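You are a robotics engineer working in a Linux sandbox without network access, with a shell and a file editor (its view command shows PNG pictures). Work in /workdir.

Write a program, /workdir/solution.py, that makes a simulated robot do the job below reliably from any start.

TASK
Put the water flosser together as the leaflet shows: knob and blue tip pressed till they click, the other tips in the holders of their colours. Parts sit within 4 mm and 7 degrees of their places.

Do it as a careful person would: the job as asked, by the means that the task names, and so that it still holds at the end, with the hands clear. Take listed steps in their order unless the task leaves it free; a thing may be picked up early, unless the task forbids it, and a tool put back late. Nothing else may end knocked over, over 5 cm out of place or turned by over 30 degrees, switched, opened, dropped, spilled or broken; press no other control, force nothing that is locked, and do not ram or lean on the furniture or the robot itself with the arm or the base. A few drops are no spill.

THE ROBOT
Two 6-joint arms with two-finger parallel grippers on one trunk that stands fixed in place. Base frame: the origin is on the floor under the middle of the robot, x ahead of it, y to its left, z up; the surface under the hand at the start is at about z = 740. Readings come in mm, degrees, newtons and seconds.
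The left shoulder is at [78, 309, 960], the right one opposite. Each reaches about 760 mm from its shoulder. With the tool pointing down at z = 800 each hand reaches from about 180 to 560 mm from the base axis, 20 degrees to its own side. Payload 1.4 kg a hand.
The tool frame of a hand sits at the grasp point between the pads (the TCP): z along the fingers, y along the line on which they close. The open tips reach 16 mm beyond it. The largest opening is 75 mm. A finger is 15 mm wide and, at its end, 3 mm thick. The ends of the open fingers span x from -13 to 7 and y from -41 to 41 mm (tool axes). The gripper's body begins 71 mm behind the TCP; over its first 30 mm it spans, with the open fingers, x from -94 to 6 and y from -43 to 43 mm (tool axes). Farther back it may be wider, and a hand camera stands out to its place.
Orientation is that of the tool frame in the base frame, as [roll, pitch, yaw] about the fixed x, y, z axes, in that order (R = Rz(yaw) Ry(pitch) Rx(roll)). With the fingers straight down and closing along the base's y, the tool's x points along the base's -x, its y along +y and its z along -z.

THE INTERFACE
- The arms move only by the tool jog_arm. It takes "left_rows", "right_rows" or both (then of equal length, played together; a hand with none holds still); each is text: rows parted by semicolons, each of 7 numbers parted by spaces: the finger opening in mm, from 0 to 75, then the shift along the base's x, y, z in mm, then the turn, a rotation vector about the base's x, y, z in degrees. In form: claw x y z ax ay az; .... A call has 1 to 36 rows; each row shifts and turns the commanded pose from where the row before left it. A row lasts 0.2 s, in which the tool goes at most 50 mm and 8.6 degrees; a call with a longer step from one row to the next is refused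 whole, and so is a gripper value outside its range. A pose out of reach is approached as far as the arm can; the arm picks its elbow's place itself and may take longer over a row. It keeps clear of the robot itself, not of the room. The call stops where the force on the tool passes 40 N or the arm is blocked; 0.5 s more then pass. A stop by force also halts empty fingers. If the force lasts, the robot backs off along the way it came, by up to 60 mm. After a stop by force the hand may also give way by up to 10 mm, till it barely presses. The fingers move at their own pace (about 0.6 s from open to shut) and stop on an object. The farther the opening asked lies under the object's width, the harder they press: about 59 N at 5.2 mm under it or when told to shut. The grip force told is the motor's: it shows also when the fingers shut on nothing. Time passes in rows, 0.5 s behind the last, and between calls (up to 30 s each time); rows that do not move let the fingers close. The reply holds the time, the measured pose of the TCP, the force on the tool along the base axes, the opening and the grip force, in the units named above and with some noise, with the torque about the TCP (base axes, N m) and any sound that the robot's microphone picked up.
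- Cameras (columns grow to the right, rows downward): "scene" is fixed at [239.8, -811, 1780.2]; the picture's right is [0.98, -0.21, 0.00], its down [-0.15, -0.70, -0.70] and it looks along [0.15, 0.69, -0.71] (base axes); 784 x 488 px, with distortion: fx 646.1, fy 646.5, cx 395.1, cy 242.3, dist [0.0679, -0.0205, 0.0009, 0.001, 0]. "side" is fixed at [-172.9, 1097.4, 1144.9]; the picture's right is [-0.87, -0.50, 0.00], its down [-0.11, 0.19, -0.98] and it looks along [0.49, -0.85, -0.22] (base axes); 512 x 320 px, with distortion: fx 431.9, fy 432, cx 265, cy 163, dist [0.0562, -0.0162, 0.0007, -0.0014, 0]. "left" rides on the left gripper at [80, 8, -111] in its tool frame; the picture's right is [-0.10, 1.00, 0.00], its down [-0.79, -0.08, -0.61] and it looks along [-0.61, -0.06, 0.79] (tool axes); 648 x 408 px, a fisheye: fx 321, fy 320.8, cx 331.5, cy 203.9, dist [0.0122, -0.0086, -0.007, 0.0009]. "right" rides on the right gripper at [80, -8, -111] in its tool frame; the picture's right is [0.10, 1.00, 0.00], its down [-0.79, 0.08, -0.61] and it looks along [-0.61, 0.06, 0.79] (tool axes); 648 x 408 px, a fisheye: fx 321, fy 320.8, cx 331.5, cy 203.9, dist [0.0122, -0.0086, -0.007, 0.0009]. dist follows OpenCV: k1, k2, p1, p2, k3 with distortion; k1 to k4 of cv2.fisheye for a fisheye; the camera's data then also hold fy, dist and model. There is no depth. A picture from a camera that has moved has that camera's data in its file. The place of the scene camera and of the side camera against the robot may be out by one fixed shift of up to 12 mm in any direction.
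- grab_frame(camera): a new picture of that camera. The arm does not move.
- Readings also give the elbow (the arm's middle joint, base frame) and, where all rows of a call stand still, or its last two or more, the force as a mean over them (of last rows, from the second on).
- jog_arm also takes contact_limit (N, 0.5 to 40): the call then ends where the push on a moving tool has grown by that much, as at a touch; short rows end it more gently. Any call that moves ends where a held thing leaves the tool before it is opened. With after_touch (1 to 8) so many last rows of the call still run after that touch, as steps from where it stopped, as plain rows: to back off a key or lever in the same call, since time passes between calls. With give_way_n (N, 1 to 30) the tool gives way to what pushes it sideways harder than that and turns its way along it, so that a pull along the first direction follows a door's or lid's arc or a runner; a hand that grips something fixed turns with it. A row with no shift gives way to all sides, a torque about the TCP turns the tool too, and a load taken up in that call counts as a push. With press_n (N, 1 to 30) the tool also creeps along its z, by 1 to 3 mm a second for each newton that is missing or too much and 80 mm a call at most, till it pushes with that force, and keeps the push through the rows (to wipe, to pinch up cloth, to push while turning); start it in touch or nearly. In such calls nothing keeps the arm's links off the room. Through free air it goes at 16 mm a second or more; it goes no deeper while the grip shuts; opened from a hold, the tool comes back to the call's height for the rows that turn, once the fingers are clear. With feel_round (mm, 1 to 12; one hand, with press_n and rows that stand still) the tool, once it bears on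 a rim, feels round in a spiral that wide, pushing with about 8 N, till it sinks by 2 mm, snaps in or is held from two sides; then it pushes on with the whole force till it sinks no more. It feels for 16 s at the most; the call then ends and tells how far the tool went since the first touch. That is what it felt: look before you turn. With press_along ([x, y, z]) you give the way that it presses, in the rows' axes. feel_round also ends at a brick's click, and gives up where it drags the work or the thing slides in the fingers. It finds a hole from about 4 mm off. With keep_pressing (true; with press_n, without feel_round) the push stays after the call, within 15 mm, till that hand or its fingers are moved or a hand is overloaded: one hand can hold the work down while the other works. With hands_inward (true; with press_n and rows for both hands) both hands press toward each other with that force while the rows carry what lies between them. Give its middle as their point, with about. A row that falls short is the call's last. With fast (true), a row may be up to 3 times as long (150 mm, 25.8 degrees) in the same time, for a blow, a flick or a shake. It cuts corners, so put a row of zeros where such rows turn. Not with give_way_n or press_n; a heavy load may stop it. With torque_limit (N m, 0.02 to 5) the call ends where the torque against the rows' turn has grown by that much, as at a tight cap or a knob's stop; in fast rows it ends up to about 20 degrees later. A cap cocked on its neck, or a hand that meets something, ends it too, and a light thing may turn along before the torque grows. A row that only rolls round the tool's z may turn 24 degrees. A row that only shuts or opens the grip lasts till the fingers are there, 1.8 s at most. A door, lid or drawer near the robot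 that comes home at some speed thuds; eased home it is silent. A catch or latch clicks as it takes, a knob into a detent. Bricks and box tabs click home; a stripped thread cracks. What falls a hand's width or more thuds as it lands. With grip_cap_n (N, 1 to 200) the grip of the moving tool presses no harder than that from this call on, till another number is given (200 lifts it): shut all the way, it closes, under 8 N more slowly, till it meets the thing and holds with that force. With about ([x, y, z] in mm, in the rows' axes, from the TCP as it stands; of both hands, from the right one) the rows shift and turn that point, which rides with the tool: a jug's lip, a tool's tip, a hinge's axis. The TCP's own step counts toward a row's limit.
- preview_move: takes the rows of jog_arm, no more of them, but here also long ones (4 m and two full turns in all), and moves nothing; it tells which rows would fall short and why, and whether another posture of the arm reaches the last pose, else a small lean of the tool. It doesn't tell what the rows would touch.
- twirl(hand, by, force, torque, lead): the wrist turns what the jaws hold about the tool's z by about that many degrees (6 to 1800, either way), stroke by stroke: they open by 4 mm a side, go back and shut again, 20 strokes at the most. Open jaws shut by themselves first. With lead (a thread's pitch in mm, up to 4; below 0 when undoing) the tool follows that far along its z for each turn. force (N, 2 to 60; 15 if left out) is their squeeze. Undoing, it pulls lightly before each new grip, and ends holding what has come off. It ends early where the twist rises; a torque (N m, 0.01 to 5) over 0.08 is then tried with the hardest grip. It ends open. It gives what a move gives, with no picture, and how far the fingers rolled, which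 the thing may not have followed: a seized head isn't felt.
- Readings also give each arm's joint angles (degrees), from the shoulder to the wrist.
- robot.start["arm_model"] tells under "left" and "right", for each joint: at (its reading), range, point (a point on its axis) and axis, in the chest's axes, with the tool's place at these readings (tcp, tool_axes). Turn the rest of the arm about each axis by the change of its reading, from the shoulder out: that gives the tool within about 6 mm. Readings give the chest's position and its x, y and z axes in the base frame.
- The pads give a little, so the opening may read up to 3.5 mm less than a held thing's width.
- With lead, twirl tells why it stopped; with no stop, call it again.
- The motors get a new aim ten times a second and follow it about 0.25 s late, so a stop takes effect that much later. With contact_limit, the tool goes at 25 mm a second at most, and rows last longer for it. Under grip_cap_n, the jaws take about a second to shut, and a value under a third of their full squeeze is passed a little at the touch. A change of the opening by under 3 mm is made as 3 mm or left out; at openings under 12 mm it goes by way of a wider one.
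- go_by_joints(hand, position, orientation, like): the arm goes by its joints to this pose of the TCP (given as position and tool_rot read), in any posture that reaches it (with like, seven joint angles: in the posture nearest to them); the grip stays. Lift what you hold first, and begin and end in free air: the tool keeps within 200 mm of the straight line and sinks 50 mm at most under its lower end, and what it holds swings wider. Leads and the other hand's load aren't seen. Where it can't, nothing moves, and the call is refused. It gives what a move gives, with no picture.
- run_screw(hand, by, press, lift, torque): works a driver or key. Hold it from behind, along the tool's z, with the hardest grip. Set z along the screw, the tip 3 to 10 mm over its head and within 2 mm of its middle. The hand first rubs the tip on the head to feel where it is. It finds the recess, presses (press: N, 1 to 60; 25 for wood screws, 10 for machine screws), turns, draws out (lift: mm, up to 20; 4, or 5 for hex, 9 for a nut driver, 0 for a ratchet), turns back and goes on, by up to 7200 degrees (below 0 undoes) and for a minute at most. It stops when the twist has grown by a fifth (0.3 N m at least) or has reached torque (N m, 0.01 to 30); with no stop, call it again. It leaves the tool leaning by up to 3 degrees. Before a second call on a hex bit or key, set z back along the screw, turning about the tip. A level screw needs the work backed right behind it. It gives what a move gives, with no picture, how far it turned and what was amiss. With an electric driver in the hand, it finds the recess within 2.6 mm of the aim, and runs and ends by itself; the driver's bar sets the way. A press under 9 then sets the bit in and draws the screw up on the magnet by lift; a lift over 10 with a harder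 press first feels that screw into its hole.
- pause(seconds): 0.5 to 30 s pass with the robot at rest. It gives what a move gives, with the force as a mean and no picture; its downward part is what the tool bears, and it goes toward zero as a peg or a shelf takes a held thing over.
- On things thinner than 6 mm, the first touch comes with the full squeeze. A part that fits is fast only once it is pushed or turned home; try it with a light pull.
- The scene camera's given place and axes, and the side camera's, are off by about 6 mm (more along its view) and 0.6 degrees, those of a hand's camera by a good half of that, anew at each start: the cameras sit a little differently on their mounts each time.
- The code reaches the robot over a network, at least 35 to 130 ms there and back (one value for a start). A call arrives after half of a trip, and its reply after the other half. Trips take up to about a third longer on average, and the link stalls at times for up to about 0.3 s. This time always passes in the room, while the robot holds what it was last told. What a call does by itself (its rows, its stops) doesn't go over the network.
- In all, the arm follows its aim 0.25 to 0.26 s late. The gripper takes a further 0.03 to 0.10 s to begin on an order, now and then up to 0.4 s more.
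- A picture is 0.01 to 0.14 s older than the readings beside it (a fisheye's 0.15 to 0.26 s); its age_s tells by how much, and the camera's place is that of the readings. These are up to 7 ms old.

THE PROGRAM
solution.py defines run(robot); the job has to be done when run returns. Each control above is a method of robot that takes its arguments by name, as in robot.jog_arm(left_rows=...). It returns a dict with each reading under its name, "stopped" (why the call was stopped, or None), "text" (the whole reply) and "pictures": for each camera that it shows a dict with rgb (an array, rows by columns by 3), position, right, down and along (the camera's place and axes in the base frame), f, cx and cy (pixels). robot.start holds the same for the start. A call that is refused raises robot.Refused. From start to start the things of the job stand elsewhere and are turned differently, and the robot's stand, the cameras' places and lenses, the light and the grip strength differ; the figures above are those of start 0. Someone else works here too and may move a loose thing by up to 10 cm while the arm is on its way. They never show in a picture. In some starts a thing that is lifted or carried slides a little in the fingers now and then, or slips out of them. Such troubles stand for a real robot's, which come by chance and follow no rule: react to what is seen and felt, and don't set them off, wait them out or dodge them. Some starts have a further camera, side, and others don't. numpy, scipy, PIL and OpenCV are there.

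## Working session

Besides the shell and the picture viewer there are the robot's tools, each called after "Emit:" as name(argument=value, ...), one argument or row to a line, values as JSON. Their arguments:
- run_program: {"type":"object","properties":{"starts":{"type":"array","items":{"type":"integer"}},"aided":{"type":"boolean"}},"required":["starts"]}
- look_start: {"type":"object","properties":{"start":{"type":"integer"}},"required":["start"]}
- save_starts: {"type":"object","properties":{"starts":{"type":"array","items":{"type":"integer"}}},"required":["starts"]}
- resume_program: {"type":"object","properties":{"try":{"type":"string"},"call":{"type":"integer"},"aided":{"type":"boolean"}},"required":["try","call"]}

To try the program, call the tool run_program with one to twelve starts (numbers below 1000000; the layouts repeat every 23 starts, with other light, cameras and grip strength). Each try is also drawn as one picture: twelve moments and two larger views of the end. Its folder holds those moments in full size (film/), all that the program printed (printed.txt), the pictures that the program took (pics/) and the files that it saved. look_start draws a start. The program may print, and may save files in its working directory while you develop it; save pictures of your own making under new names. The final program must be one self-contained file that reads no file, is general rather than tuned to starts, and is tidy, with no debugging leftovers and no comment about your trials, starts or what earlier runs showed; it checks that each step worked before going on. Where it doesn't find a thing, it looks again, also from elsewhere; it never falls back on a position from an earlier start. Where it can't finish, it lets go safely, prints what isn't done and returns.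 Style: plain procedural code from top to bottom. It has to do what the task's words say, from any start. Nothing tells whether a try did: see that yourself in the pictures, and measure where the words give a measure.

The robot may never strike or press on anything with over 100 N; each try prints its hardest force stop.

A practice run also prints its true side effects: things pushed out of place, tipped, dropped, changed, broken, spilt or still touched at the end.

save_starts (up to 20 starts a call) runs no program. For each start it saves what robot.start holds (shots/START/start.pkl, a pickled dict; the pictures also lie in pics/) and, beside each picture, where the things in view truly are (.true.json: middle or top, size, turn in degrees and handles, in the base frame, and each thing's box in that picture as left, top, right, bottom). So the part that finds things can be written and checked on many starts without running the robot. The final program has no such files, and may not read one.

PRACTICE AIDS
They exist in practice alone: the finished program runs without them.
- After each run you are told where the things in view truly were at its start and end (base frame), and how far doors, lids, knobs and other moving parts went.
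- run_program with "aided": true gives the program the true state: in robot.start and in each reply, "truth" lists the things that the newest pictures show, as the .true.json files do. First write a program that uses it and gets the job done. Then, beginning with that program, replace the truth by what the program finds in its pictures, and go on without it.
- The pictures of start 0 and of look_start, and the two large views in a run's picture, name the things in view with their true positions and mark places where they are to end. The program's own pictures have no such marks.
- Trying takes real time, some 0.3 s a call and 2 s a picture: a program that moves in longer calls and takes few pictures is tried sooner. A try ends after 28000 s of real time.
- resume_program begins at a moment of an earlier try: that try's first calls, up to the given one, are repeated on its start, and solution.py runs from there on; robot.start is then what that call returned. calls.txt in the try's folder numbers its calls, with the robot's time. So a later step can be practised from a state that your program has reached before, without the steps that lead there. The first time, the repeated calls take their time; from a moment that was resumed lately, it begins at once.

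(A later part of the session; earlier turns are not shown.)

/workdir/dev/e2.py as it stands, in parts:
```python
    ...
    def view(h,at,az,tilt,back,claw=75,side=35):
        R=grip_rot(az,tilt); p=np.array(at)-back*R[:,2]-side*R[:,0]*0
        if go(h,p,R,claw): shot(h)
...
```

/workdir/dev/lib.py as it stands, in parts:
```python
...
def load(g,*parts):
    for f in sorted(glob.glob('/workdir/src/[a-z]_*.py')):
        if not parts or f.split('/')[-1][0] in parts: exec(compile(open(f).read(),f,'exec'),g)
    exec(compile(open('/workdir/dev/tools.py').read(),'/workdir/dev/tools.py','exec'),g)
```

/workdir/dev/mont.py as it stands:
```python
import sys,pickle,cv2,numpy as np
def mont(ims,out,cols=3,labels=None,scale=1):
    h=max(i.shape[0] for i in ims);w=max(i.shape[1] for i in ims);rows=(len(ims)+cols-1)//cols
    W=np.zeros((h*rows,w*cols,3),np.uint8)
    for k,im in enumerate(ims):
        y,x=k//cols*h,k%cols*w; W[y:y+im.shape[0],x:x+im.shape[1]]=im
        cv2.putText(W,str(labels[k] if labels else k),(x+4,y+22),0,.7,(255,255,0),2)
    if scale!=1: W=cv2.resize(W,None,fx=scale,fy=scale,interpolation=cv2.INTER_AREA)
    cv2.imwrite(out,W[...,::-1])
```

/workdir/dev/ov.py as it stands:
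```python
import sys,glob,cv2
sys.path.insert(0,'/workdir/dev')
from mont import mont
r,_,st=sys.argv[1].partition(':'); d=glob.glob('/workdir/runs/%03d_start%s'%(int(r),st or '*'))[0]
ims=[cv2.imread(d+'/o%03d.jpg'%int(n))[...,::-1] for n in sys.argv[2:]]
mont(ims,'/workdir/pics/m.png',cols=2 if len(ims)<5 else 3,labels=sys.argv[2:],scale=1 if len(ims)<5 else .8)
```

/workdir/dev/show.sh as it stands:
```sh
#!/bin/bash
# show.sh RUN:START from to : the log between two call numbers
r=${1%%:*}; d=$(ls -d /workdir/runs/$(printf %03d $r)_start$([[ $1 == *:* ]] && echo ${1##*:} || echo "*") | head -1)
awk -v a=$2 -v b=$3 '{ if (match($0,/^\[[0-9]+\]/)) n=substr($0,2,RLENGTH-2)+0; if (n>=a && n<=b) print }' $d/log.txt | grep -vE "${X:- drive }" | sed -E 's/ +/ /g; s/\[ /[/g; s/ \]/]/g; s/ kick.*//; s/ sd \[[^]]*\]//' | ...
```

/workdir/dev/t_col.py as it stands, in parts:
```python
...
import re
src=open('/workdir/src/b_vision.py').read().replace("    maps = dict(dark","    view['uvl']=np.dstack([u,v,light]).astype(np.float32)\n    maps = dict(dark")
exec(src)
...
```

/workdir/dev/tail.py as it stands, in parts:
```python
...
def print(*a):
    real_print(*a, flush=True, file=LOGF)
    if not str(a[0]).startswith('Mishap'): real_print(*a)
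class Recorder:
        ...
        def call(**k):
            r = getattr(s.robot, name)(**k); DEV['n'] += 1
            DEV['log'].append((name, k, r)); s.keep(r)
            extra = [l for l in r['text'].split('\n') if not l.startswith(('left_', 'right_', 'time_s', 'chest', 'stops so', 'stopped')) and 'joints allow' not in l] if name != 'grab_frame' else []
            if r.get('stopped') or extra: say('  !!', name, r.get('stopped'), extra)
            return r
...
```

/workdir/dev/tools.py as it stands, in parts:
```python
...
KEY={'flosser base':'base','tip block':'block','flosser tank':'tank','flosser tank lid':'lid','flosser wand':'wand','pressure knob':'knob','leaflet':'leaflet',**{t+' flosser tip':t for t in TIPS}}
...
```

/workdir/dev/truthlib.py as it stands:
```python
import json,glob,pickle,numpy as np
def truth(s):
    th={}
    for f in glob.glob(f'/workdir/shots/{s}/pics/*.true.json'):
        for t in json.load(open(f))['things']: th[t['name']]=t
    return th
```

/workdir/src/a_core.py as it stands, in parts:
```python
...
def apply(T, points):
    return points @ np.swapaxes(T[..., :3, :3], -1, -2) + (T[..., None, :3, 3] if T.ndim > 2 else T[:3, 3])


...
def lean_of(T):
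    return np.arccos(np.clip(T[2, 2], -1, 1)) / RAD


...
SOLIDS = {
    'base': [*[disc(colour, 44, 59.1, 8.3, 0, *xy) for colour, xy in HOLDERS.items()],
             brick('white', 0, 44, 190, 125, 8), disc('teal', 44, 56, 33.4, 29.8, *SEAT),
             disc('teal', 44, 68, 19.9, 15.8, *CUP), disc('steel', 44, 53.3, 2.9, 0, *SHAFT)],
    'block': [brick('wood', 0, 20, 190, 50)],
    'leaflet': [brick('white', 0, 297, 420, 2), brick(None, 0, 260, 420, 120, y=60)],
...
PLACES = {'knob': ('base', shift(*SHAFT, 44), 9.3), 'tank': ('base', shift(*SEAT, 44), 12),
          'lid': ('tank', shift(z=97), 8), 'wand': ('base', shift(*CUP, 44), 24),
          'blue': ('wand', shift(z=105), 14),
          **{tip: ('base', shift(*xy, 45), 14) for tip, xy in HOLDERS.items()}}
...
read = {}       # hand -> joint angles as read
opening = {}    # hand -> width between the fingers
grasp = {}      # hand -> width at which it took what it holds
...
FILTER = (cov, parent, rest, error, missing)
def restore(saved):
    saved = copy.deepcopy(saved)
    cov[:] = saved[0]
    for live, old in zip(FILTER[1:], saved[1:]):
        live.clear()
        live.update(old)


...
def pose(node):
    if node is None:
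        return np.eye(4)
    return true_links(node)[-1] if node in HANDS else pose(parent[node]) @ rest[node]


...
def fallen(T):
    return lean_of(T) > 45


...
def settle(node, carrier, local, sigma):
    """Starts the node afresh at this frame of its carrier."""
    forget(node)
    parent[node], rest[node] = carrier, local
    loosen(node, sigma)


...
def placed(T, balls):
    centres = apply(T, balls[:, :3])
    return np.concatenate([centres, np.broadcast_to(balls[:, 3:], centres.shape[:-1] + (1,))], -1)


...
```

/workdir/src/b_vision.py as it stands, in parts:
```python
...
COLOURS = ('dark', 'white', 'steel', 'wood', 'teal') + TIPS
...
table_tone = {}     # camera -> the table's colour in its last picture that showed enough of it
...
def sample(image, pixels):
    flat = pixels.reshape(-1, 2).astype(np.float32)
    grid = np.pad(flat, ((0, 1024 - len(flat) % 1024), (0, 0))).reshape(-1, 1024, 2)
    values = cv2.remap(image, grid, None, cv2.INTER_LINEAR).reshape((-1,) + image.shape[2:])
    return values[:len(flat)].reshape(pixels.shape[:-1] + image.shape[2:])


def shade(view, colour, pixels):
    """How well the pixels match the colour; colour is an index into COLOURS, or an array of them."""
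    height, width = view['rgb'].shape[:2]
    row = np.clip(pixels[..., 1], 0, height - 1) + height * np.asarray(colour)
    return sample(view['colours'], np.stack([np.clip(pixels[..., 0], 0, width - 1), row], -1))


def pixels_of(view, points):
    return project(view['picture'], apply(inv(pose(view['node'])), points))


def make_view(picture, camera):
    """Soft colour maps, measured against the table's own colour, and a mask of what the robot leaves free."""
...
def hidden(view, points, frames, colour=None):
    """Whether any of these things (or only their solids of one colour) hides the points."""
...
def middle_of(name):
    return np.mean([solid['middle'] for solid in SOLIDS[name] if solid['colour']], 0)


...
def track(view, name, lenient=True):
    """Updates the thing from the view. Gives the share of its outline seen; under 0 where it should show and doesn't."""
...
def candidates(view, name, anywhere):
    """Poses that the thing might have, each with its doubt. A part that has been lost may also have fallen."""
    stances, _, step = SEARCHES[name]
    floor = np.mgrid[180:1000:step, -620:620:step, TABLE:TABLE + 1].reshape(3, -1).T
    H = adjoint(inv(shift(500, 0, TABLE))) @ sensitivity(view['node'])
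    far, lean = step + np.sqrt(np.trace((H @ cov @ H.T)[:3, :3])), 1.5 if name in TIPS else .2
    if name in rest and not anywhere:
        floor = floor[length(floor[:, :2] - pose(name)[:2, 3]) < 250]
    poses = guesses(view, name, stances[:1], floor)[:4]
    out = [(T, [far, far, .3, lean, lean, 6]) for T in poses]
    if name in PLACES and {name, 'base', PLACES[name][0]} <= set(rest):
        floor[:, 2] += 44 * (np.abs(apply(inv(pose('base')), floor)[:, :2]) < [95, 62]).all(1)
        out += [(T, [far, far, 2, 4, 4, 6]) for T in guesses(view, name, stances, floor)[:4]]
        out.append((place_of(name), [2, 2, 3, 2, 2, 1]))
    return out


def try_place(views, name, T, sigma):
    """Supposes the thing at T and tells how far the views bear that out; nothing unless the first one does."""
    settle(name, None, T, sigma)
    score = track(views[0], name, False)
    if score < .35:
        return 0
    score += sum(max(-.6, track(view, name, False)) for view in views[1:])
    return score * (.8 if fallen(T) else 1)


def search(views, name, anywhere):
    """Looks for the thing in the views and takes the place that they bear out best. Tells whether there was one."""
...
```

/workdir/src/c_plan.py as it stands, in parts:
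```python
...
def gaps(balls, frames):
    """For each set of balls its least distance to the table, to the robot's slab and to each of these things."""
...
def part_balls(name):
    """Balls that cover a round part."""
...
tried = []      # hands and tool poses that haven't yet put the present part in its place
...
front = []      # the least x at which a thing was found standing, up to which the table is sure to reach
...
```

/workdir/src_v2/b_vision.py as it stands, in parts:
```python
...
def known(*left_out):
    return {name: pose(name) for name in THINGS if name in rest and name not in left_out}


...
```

```bash
cd /workdir; SEEN=1 W=190 dev/show.sh 26:0 44 56; python dev/ov.py 26:0 49 50; cat dev/lib.py | head -40
```

```text
[45] look left bas:0.9 blo:0.5 tan:0.4 lid:-1.0 kno:1.0 gre:1.0 pin:0.9 | in tool [-48.6 -9.9 146.2] axis [-9.4 0.1 -56.5]
[46] look scene bas:0.8 blo:0.8 lea:1.0 tan:0.9 wan:0.6 lid:1.0 kno:1.0 blu:0.7 gre:0.7 yel:-0.1 pin:0.9
[46] search lid False (array([471.6, -249.7, 739.4]), 1) 
[46] TRUE lid [470.0, -248.0, 752.0] tilt 0 est [471.6 -249.9 751.4] axis [0.4 -0.6 57.3]
[46] dragged [339.8 360.8 -29.] base:3/-0 block:2/-0 leaflet:4/-0 tank:63!! wand:3 lid:2 knob:2 blue:2 green:2 yellow:2 pink:2
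[46] == STEP tank False
[46] == TAKE tank R75/90: 9.4 
[49] look right blo:0.9 lea:0.3 tan:0.8 wan:0.5 lid:0.9 kno:1.0 blu:-0.1 gre:-0.1 yel:-0.1 pin:0.9 | in tool [80.9 -23.5 140.3] axis [-57.3 -0.4 -0.6]
[50] look scene lea:1.0 tan:0.9 wan:0.6 lid:1.0 kno:0.9
[50] search blue True (array([585. , 474.7, 747.8]), 91) MOVED 149
[50] TRUE blue [512.0, 344.0, 792.0] tilt 0 est [568.9 432.7 746.6] axis [-20.5 -53.5 -1.5]
[50] search green False (array([492.2, 303.5, 746.1]), 1) 
[50] TRUE green [489.0, 306.0, 792.0] tilt 0 est [491.8 303.1 791.1] axis [-0.5 -0.5 57.3]
[50] search yellow True (array([622.4, 529.9, 746.3]), 88) MOVED 171
[50] TRUE yellow [535.0, 383.0, 792.0] tilt 0 est [601. 490.4 747.6] axis [-27.2 -50.4 1.7]
[52] look right blo:1.0 lea:0.2 tan:0.8 wan:0.5 lid:0.9 kno:0.9 blu:-0.1 gre:-0.1 yel:-1.0 pin:0.8 | in tool [79. 4.4 79.8] axis [-57.3 0.3 -0.2]
[54] look right blo:1.0 lea:0.2 tan:0.7 wan:0.5 kno:0.9 blu:-0.1 gre:0.5 yel:-0.1 pin:0.9 | in tool [80.1 2.8 41.2] axis [-57.3 -0.1 -0.]
[56] look right blo:1.0 lea:0.1 tan:0.7 wan:0.4 kno:0.6 gre:0.4 pin:0.9 | in tool [81.7 0.7 9.8] axis [-57.3 0.1 0.1]
import sys,pickle,time,glob,json
sys.path.insert(0,'/workdir/dev')
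from mont import mont
from truthlib import truth
def load(g,*parts):
    for f in sorted(glob.glob('/workdir/src/[a-z]_*.py')):
        if not parts or f.split('/')[-1][0] in parts: exec(compile(open(f).read(),f,'exec'),g)
    exec(compile(open('/workdir/dev/tools.py').read(),'/workdir/dev/tools.py','exec'),g)
```

View /workdir/pics/m.png

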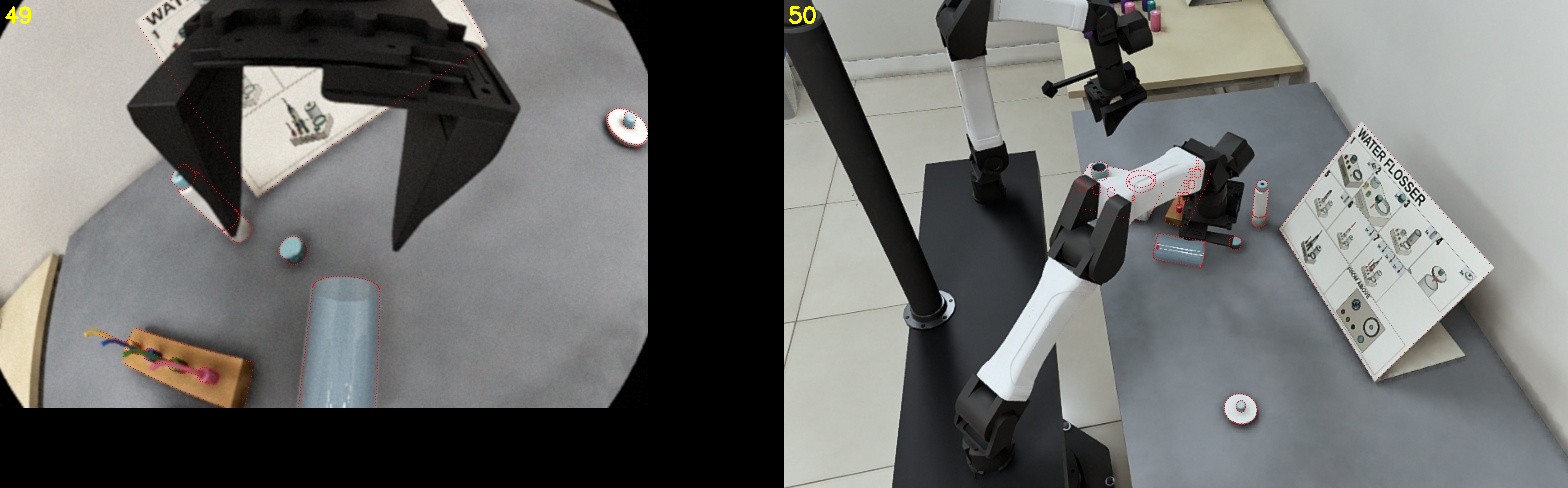

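```bash
cd /workdir; SEEN=1 W=170 dev/show.sh 26:20 20 60 | head -50; python dev/ov.py 26:20 $(grep -E "^\[[0-9]+\] look" runs/026_start20/log.txt | sed -E 's/^\[([0-9]+).*/\1/' | awk '$1>22' | head -4)
```

```text
[20] home [-0.8 -0.9 2.2] calls 2 res [0.1 -0.1 0.]
[21] look left lea:0.3 tan:1.0 lid:0.7 | in tool [38.3 0. 60.4] axis [-36.7 -0.2 -44.]
[22] claw (0, 25) 57.0 20.7
[23] look left lea:0.3 tan:1.0 lid:0.7 | at [-58.1 -210.4 -43.2] lean 1.0 TRUE [-58.1 -202.6 -44.] tilt 0 | in tool [38.1 -0.4 60.6] axis [-36.5 0.5 -44.1]
[25] look left lea:0.3 tan:0.9 lid:0.7 | at [-57.1 -210.5 -1.2] lean 1.4 TRUE [-58.1 -202.6 -4.] tilt 0 | in tool [38.1 -0.4 60.7] axis [-36.4 0.5 -44.3]
[25] == PUT tank
[26] == DROP tank [589.4 -95.5 814.6] 30.3418908932848
[27] claw (75,) 75.0 0.0
Mishap: the tank slipped out of the left hand
[29] claw (16.0,) 15.9 0.1
[32] fingers left [-0. 0.1 -0.3 0. -0. 0.]
[32] look left bas:0.9 blo:0.9 lea:0.3 wan:-1.0 kno:1.0 blu:0.9 gre:0.8 yel:0.8 pin:0.9 | in tool [-323.1 -202.9 237.3] axis [-1. -0.2 -57.3]
[33] look scene bas:0.9 blo:1.0 lea:0.6 kno:1.0 blu:0.9 gre:0.9 yel:0.8 pin:0.8
[33] search tank True (array([520.7, 94.8, 812.1]), 107) MOVED 216
[33] TRUE tank [539.0, -437.0, 769.0] tilt 90 est [570.1 86.1 796.5] axis [53.9 -9.5 -17.]
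[33] search wand True (array([394.9, 48.6, 755.9]), 88) MOVED 16
[33] TRUE wand [330.0, 71.0, 755.0] tilt 90 est [341.2 74.1 757.9] axis [-51.7 24.6 2.]
[33] survey base:14/0 block:12/0 leaflet:17/0 tank:537!! wand:71!! lid:23!! knob:15 blue:11 green:11 yellow:10 pink:11
[33] == STEP tank False
Mishap: no grip suited the tank
[35] fingers left [0. -0. 0. -0. 0. -0.]
[35] look left bas:0.9 blo:1.0 lea:0.3 tan:0.4 wan:0.8 kno:1.0 blu:0.8 gre:0.8 yel:0.8 pin:0.9 | in tool [-184.5 -63.1 161.9] axis [-52.8 13.7 17.7]
[36] look scene bas:0.9 blo:1.0 lea:0.6 tan:0.3 wan:0.8 kno:0.9 blu:0.9 gre:0.9 yel:0.9 pin:0.9
[36] survey base:14/0 block:12/0 leaflet:17/0 tank:534!! wand:71!! lid:23!! knob:16 blue:12 green:12 yellow:11 pink:12
[36] == STEP tank False
Mishap: no grip suited the tank
[38] fingers left [0. -0. 0. -0. 0. -0.]
[38] nudged lid left [-4.2 4.5 -2.1] agree 23 21
[38] look left bas:0.9 blo:1.0 lea:0.3 tan:-0.1 wan:0.9 lid:0.5 kno:1.0 blu:0.8 gre:0.8 yel:0.8 pin:0.8 | in tool [-192.3 -64. 158.8] axis [-53.1 13.9 16.4]
[39] look scene bas:0.9 blo:1.0 lea:0.6 tan:0.3 wan:0.8 kno:1.0 blu:0.9 gre:0.9 yel:0.8 pin:0.9
[39] search tank True (array([521.4, 94.8, 812.1]), 108) 
[39] TRUE tank [539.0, -437.0, 769.0] tilt 90 est [570.6 86.1 796.] axis [53.7 -9.5 -17.6]
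[39] survey base:14/0 block:12/0 leaflet:17/0 tank:537!! wand:71!! lid:18 knob:16 blue:12 green:12 yellow:11 pink:12
[39] == STEP tank False
Mishap: no grip suited the tank
[41] fingers left [0. 0. 0. 0. -0. -0.]
[41] look left bas:0.9 blo:1.0 lea:0.3 tan:0.4 wan:0.8 lid:0.6 kno:1.0 blu:0.9 gre:0.8 yel:0.8 pin:0.8 | in tool [-187. -62.7 156.5] axis [-52.8 13.5 17.7]
[42] look scene bas:0.9 blo:1.0 lea:0.6 tan:0.3 wan:0.8 kno:0.9 blu:0.9 gre:0.9 yel:0.9 pin:0.8
[42] survey base:14/0 block:13/0 leaflet:17/-0 tank:535!! wand:71!! lid:17 knob:16 blue:12 green:12 yellow:11 pink:12
[42] == STEP tank False
Mishap: no grip suited the tank
[44] fingers left [0. 0. 0. 0. 0. -0.]
[44] look left bas:0.9 blo:1.0 lea:0.3 tan:0.4 wan:0.8 kno:1.0 blu:0.8 gre:0.8 yel:0.8 pin:0.9 | in tool [-185.5 -64.1 168.3] axis [-52.5 13.7 18.3]
[45] look scene bas:0.9 blo:1.0 lea:0.6 tan:0.3 wan:0.8 kno:1.0 blu:0.9 gre:0.9 yel:0.8 pin:0.9
[45] survey base:14/0 block:13/0 leaflet:17/-0 tank:534!! wand:71!! lid:17 knob:16 blue:12 green:12 yellow:11 pink:12
[45] == STEP tank False
Mishap: no grip suited the tank
[47] fingers left [0. 0. 0. 0. -0. 0.]
[47] look left bas:0.9 blo:1.0 lea:0.3 tan:-0.1 wan:0.8 blu:0.8 gre:0.8 yel:0.8 pin:0.8 | in tool [-187.2 -65. 166.] axis [-52.7 13.6 17.8]
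[48] look scene bas:0.9 blo:1.0 lea:0.6 tan:0.3 wan:0.8 kno:1.0 blu:0.9 gre:0.8 yel:0.8 pin:0.9
```

View /workdir/pics/m.png

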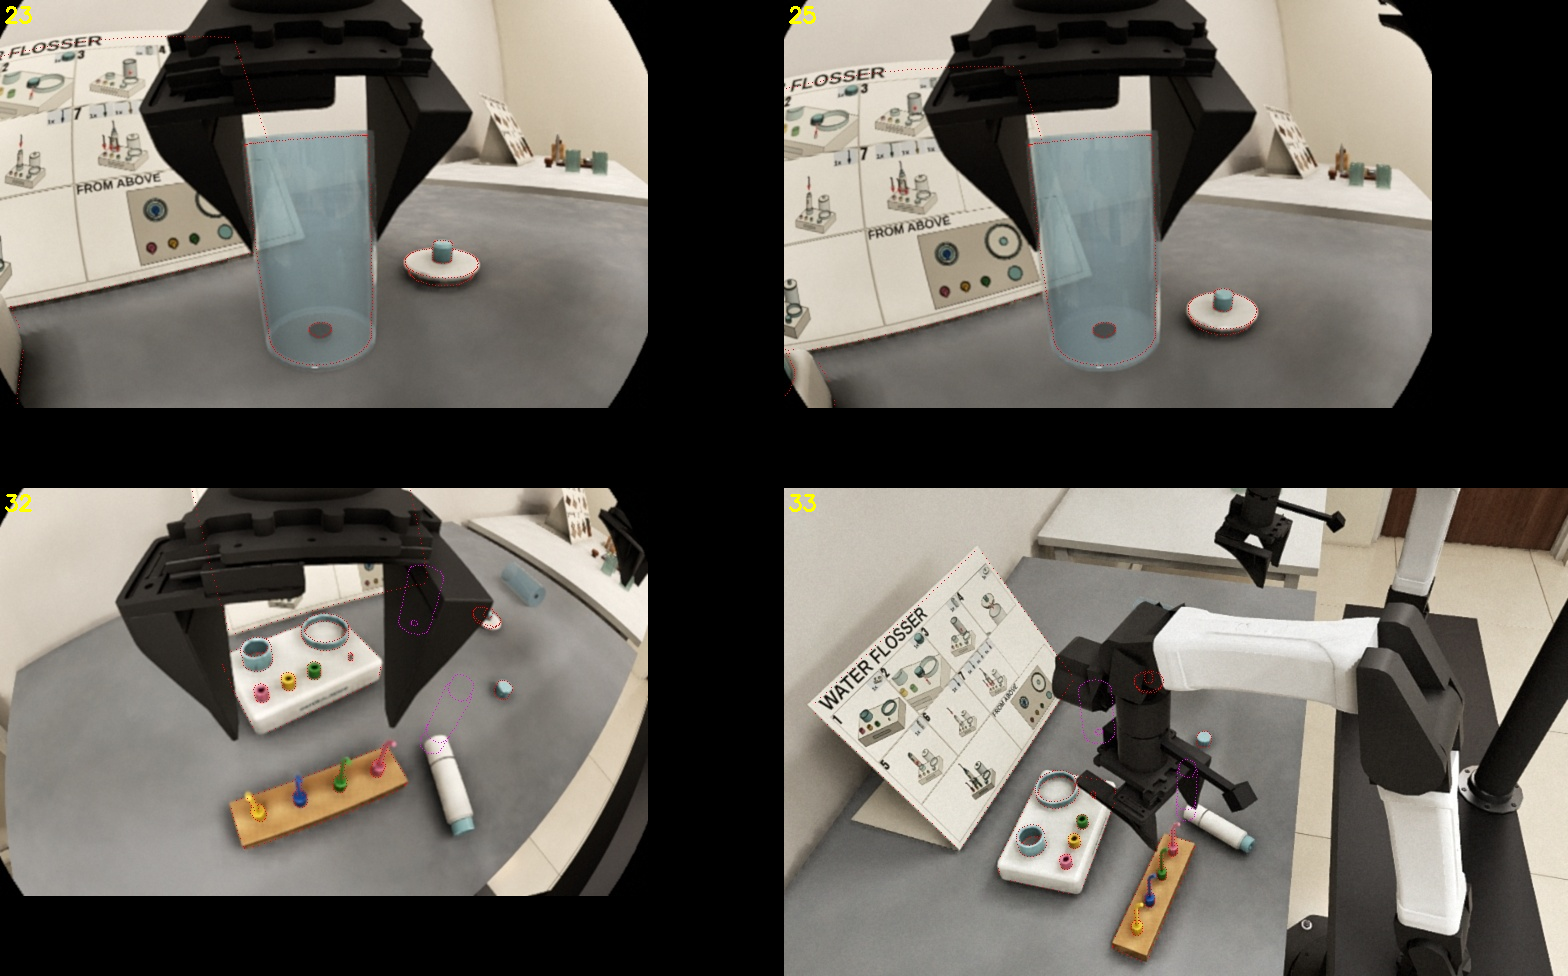

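```bash
cd /workdir; cp -r src src_v4; python - <<'E'
import re
p='src/b_vision.py'; s=open(p).read()
s=s.replace('''    if name in PLACES and {name, 'base', PLACES[name][0]} <= set(rest):
        floor''','''    if name in missing and name in PLACES and {name, 'base', PLACES[name][0]} <= set(rest):
        floor''')
s=s.replace('''def try_place(views, name, T, sigma):
    """Supposes the thing at T and tells how far the views bear that out; nothing unless the first one does."""
    settle(name, None, T, sigma)
    score = track(views[0], name, False)
    if score < .35:
        return 0
''','''def plausible(view, name):
    """Whether a fallen part shows its colour all over and doesn't cut through other things."""
    solid, others = SOLIDS[name][0], known(name, *missing)
    points = apply(pose(name), solid['middle'] + solid['half'] * np.mgrid[-.5:1:.5, -.5:1:.5, -.7:.8:.2].reshape(3, -1).T)
    pixels = pixels_of(view, points[~hidden(view, points, others)])
    free = sample(view['free'], pixels)
    tinted = shade(view, COLOURS.index(solid['colour']), pixels) > .4
    return tinted @ free > .6 * free.sum() and gaps(placed(pose(name), part_balls(name)), others).min() > -7


def try_place(views, name, T, sigma):
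    """Supposes the thing at T and tells how far the views bear that out; nothing unless the first one does."""
    settle(name, None, T, sigma)
    score = track(views[0], name, False)
    if score < .35 or fallen(T) and name in PLACES and not plausible(views[0], name):
        return 0
''')
open(p,'w').write(s)
E
cat dev/x9.py dev/x10.py; cat dev/tools.py
```

```text
from lib import *
load(globals(),'a','b')
data=pickle.load(open('/tmp/held.pkl','rb')); rng=np.random.default_rng(0); R=[]
part=int(sys.argv[1]); data=[x for x in data if x[2]=='wand']*3; SOLIDS['wand']=SOLIDS['wand'][:2+part]
for st,n,name,cam,s,pic in data:
    restore(s[0]); read.update(s[1]); opening.update(s[2]); table_tone.update(s[3]); v=make_view(pic,cam)
    if entered(name): continue
    T0=pose(name); c=middle_of(name)*[1,1,.3]; m=apply(T0,c); sight=m-pose(v['node'])[:3,3]; sight/=length(sight)
    def err(T):
        d=apply(T,c)-m; return length(d-sight*(d@sight))+.25*lean_of(inv(T0)@T)
    most={'knob':7,'lid':7}.get(name,28 if opening[cam]<8 or opening[cam]>20 else 10)
    for k,(lo,hi) in enumerate(((0,0),(3,7),(most/2,most))):
        restore(s[0]); tool=pose(cam); P=shift(*tool[:3,3])
        T=shift(z=rng.uniform(lo,hi))@P@nudge(np.r_[0,0,0,tool[:3,1]*rng.normal()*4*(k>0)])@inv(P)@T0
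        rest[name]=inv(tool)@T; track(v,name); R.append((k,err(pose(name))))
R=np.array(R); print(part,[(R[R[:,0]==k,1]<2.5).mean().round(2) for k in range(3)],np.median(R[:,1]))
from lib import *
load(globals(),'a','b')
data=pickle.load(open('/tmp/held.pkl','rb')); ims=[];lab=[]; prof=[]
zs=np.arange(-3,122,.25)
for st,n,name,cam,s,pic in data:
    if name!='wand': continue
    restore(s[0]); read.update(s[1]); opening.update(s[2]); table_tone.update(s[3]); v=make_view(pic,cam)
    m=measure(v,name); T=pose(name); eye=apply(inv(T),pose(v['node'])[:3,3]); e=eye[:2]/length(eye[:2])
    P=np.c_[np.tile(15*e,(len(zs),1)),zs]; g=sample(v['rgb'],pixels_of(v,apply(T,P))).mean(1)
    k=(zs>10)&(zs<40); d=cv2.GaussianBlur(g[None],(0,0),12)[0]-g; prof.append((zs[k][d[k].argmax()],d[k].max()/g[k].max(),(d[k]>d[k].max()/2).sum()/4))
    if m['support']<.62 or m['share']<.33:
        ims.append(detail(v,name,400,25)); lab.append('%s@%d %.2f %.2f'%(st,n,m['support'],m['share']))
print(np.array(prof).T.round(2)); mont(ims[:12],'/workdir/pics/m.png',cols=4,labels=lab)
np.set_printoptions(precision=2,suppress=True,linewidth=200)
KEY={'flosser base':'base','tip block':'block','flosser tank':'tank','flosser tank lid':'lid','flosser wand':'wand','pressure knob':'knob','leaflet':'leaflet',**{t+' flosser tip':t for t in TIPS}}
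def true_poses(things):
    P={}
    for t in things:
        k=KEY.get(t['name'])
        if not k: continue
        T=shift(*t['centre'][:2],t['foot_top_z'][0])@turn('z',t['yaw'])
        if k in TIPS: T=T@shift(0,2.2,0)
        if k=='leaflet': T=T@shift(0,-96,0)@LEAFLET_LEAN
        P[k]=T
    return P
def reset():
    cov[:]=0;parent.clear();rest.clear();read.clear();missing.clear()
    for v in error.values(): v[:]=0
def overlay(view,s=1):
    im=cv2.resize(view['picture']['rgb'],None,fx=s,fy=s,interpolation=cv2.INTER_CUBIC)
    for n,T in known().items():
        e=outline(view,n,T)
        for p in pixels_of(view,apply(T,e['points'])):
            if np.abs(p).max()<3000: cv2.circle(im,tuple(int(v) for v in np.round((p+.5)*s-.5)),0 if s<2 else 1,(255,0,255) if n in missing else (255,0,0),-1)
    return im if view['node']=='scene' else np.ascontiguousarray(im[::-1,::-1])
def errs(P):
    o=[]
    for n in THINGS:
        if n not in rest: o.append(n+':NONE')
        elif n in P:
            d=pose(n)[:3,3]-P[n][:3,3]; y=wrap(2*(yaw_of(pose(n))-yaw_of(P[n])))/2 if n=='block' else wrap(yaw_of(pose(n))-yaw_of(P[n]))
            o.append('%s:%.0f'%(n,length(d))+('/%.0f'%y if n in('base','block','leaflet') else '')+('!!' if length(d)>22 else '')+('?' if n in missing else ''))
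    return ' '.join(o)
def detail(view,name,size=400,pad=15):
    T=pose(name);e=outline(view,name,T);px=pixels_of(view,apply(T,e['points']))
    if len(px)<3: return np.zeros((size,size,3),np.uint8)
    tg=pixels_of(view,apply(T,e['points']+.1*e['along']))-px;nr=tg[:,::-1]*[1,-1]/length(tg)[:,None]
    nr*=np.sign(((pixels_of(view,apply(T,e['points']+.1*e['across']))-px)*nr).sum(1))[:,None]
    off,ok=seek(view,e['colour'],px,nr,3)
    H,W=view['rgb'].shape[:2];q=np.clip(px,0,[W,H]);c=(q.max(0)+q.min(0))/2;s=size/(np.ptp(q,axis=0).max()+2*pad)
    im=cv2.warpAffine(view['picture']['rgb'],np.array([[s,0,size/2-s*c[0]],[0,s,size/2-s*c[1]]]),(size,size),flags=cv2.INTER_CUBIC)
    f=lambda p:tuple(int(v) for v in np.round(np.clip((p-c)*s+size/2,-9999,9999)))
    for p,n,o,k in zip(px,nr,off,ok):
        cv2.circle(im,f(p),1,(255,0,0) if not k else (0,255,0) if abs(o)<1 else (255,160,0),-1)
        if k and abs(o)>=1: cv2.circle(im,f(p+o*n),1,(0,0,255),-1)
    return im if view['node']=='scene' else np.ascontiguousarray(im[::-1,::-1])
def layout(s):
    reset(); d=pickle.load(open(f'/workdir/shots/{s}/start.pkl','rb')); start_filter(d)
    P=true_poses(truth(s).values()); P['leaflet']=pickle.load(open('/workdir/dev/leaf.pkl','rb'))[s]
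    for n in P: settle(n,None,P[n],[.5]*6)
    return d
def describe(p):
    if not np.isfinite(p['cost']): return '   --     '
    g=p['grip']; return '%s%2.0f/%2.0f:%4.1f'%(p['hand'][0].upper(),p['hold'][0],180-lean_of(g),p['cost'])
```

```bash
cd /workdir; sed -i 's/fallen(T) and name in PLACES and not plausible/fallen(T) and not plausible/' src/b_vision.py; cat > dev/t_find.py <<'E'
# t_find.py RUN:START,name,call[,any] : repeats a search with the two views that end at this call
from lib import *
load(globals())
def state(run,n):
    r,_,st=run.partition(':'); d=glob.glob('/workdir/runs/%03d_start%s'%(int(r),st or '*'))[0]
    log,states,ev=pickle.load(open(d+'/log.pkl','rb')); off=max(s[0] for s in states)-max(i for i,l in enumerate(log) if l[0]=='grab_frame')
    i=[k for k,x in enumerate(states) if x[0]==n][0]; s=states[i][2]
    restore(s[0]); read.update(s[1]); opening.update(s[2]); table_tone.update(s[3]); grasp.update(s[9]); front[:]=s[14]; tried[:]=[]
    return [make_view(log[k-off][2]['pictures'][cam],cam) for k,cam,_ in states[i-1:i+1]], log[n-off][2]
if __name__=='__main__':
  for a in sys.argv[1:]:
    run,name,n=a.split(',')[:3]; views,r=state(run,int(n)); was=name in missing
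    before=copy.deepcopy(FILTER)
    for v in views: v['seen']={name:track(v,name)}
    restore(before)
    for anywhere in (False,True):
        t=time.time(); ok=search(views,name,anywhere)
        print(a,'missing' if was else '',ok,apply(pose(name),middle_of(name)).round(),round(lean_of(pose(name))),'%.1fs'%(time.time()-t),[(t['centre'],t['tilt']) for t in r.get('truth',[]) if KEY.get(t['name'])==name])
        if ok: break
E
cd dev; python t_find.py 26:0,blue,50 26:0,yellow,50 26:20,tank,33 26:20,wand,33 26:0,tank,28; grep -hE "search|DROP" ../runs/026_start{0,1,5}/log.txt ../runs/025_start130/log.txt | grep -v "^\[0\]" | cut -c1-110 | awk '!s[$2 $3 $4 substr($0,40,8)]++' | head -50
```

```text
26:0,blue,50  False [515. 342. 773.] 0 0.1s [([512.0, 344.0, 792.0], 0)]
26:0,blue,50  False [515. 342. 773.] 0 0.1s [([512.0, 344.0, 792.0], 0)]
26:0,yellow,50  False [539. 381. 773.] 0 0.1s [([535.0, 383.0, 792.0], 0)]
26:0,yellow,50  False [539. 381. 773.] 0 0.1s [([535.0, 383.0, 792.0], 0)]
26:20,tank,33 missing False [591. -96. 769.] 0 0.6s [([539.0, -437.0, 769.0], 90)]
26:20,tank,33 missing False [591. -96. 769.] 0 1.2s [([539.0, -437.0, 769.0], 90)]
26:20,wand,33 missing True [336.  76. 758.] 88 3.6s [([330.0, 71.0, 755.0], 90)]
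26:0,tank,28 missing True [467. 123. 769.] 93 1.2s [([439.0, 137.0, 769.0], 90)]
[4] search tank True (array([445.6,  95.6, 740. ]), 0) 
[23] == DROP tank [381.9 162.5 830.2] 29.463857863179268
[28] search tank True (array([492.8, 110.7, 769.2]), 91) MOVED 126
[46] search lid False (array([ 471.6, -249.7,  739.4]), 1) 
[50] search blue True (array([585. , 474.7, 747.8]), 91) MOVED 149
[50] search green False (array([492.2, 303.5, 746.1]), 1) 
[50] search yellow True (array([622.4, 529.9, 746.3]), 88) MOVED 171
[71] search blue True (array([514.5, 343.3, 746.3]), 0) MOVED 149
[71] search yellow True (array([537.7, 383. , 746.3]), 1) MOVED 170
[119] == DROP wand [576.9 291.  820.8] 28.896437417513457
[124] search wand True (array([582.7, 293.6, 756.5]), 91) MOVED 17
[4] search green True (array([447.6, 373. , 746.3]), 1) 
[4] search pink True (array([455.7, 328.1, 746.3]), 0) 
[26] search block True (array([443.9, 396.2, 740. ]), 0) 
[26] search knob True (array([609.2, 213.4, 739.9]), 0) 
[26] search blue False (array([440.1, 418.1, 746.2]), 2) 
[26] search green True (array([448.1, 374.1, 746.3]), 1) 
[26] search yellow True (array([432.2, 462.6, 746.3]), 0) 
[44] search green False (array([447.5, 374.4, 746.3]), 1) 
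[58] == DROP tank [446.   18.6 810.3] 29.68704877205111
[64] search tank True (array([539.3,  -0.6, 769.2]), 87) MOVED 101
[67] search tank False (array([431.6,  -6.2, 797.4]), 105) 
[70] search tank False (array([432.6,  -9.4, 803.9]), 108) 
[73] search tank False (array([432.6,  -9.6, 804.7]), 109) 
[76] search tank False (array([432.5,  -9.9, 805.1]), 109) 
[79] search tank False (array([432.4, -10. , 805.5]), 110) 
[85] search tank False (array([432.3, -10.2, 805.9]), 110) 
[99] search tank False (array([433.5,  -9. , 802.4]), 111) 
[107] search tank False (array([434.3,  -8.2, 800.3]), 111) 
[25] == DROP tank [358.8  40.8 801.1] 29.076176251616065
[88] == DROP wand [476.2 212.7 854. ] 30.06131546475248
[93] search wand True (array([434.8, 268.7, 755.3]), 90) MOVED 24
[110] search yellow False (array([509.5, 447.3, 746.1]), 0) 
[148] == DROP green [455.9 290.5 830.9] 30.034905396835327
[168] search green True (array([495.1, 269.9, 746.2]), 91) 
[4] search green True (array([343.3, 300.3, 746.3]), 2) 
[82] search tank True (array([490.5, 171.5, 740. ]), 0) MOVED 192
[95] search tank False (array([490.3, 171.7, 740. ]), 0) 
[106] search tank False (array([490.3, 171.8, 740. ]), 0) 
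[117] search tank False (array([490.4, 171.9, 740. ]), 1) 
[141] search tank False (array([490.4, 172.2, 740. ]), 1) 
[199] search tank False (array([493.1, 174.5, 740.2]), 1) 
[207] search tank False (array([493.5, 174.3, 740.3]), 2) 
```

```bash
cd /workdir; SEEN=1 W=170 dev/show.sh 26:1 58 72 | head -40; python dev/ov.py 26:1 63 64 66 67
```

```text
[58] == DROP tank [446. 18.6 810.3] 29.68704877205111
[59] claw (75,) 74.5 0.0
Mishap: the tank slipped out of the right hand
[63] fingers left [0. 0. -0. -0. -0. -0.]
[63] look left blo:1.0 lea:0.4 lid:1.0 kno:0.9 blu:0.9 gre:0.9 yel:0.9 pin:0.9 | in tool [-147.9 -160.1 230.2] axis [0.1 -0.2 -57.3]
[64] look scene bas:0.7 blo:0.9 lea:1.0 tan:-0.1 wan:0.7 lid:1.0 kno:0.9 blu:0.7 yel:0.7
[64] search tank True (array([539.3, -0.6, 769.2]), 87) MOVED 101
[64] TRUE tank [468.0, -6.0, 797.0] tilt 42 est [487. 2.2 772.4] axis [-57.1 3.1 3.5]
[64] survey base:8/0 block:8/0 leaflet:10/0 tank:55!! wand:9 lid:8 knob:8 blue:8 green:8 yellow:8 pink:8
[64] == STEP tank False
[64] == TAKE tank L55/90:12.9 
[66] look left bas:0.7 lea:0.2 tan:-0.1 wan:0.6 lid:1.0 kno:0.9 | in tool [64.5 35.5 137.8] axis [-57.3 0.8 0.7]
[67] look scene bas:0.8 blo:0.8 lea:1.0 tan:0.8 gre:0.7 pin:0.9
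[67] search tank False (array([431.6, -6.2, 797.4]), 105) 
[67] TRUE tank [468.0, -6.0, 797.0] tilt 42 est [482.2 -3.3 783.8] axis [55.2 3.2 -14.9]
Mishap: the tank was not where it had been
[67] == TAKE tank L55/90:15.5 
[69] look left bas:0.7 tan:-0.1 lid:0.2 kno:1.0 | in tool [56.6 3.8 85.8] axis [-57.3 0.5 0.1]
[70] look scene bas:0.8 blo:0.5 lea:1.0 tan:0.8 pin:0.9
[70] search tank False (array([432.6, -9.4, 803.9]), 108) 
[70] TRUE tank [468.0, -6.0, 797.0] tilt 42 est [482.3 -5. 787.4] axis [54.2 4.8 -17.9]
Mishap: the left hand was sent out of reach
Mishap: no grip suited the tank
[72] fingers left [-0. -0. 0. 0. 0. -0.]
[72] look left blo:1.0 lea:0.3 tan:-0.1 lid:1.0 kno:0.9 blu:0.9 gre:0.9 yel:0.9 pin:0.9 | in tool [-152.5 -188. 167.1] axis [-47.2 27.6 17.]
```

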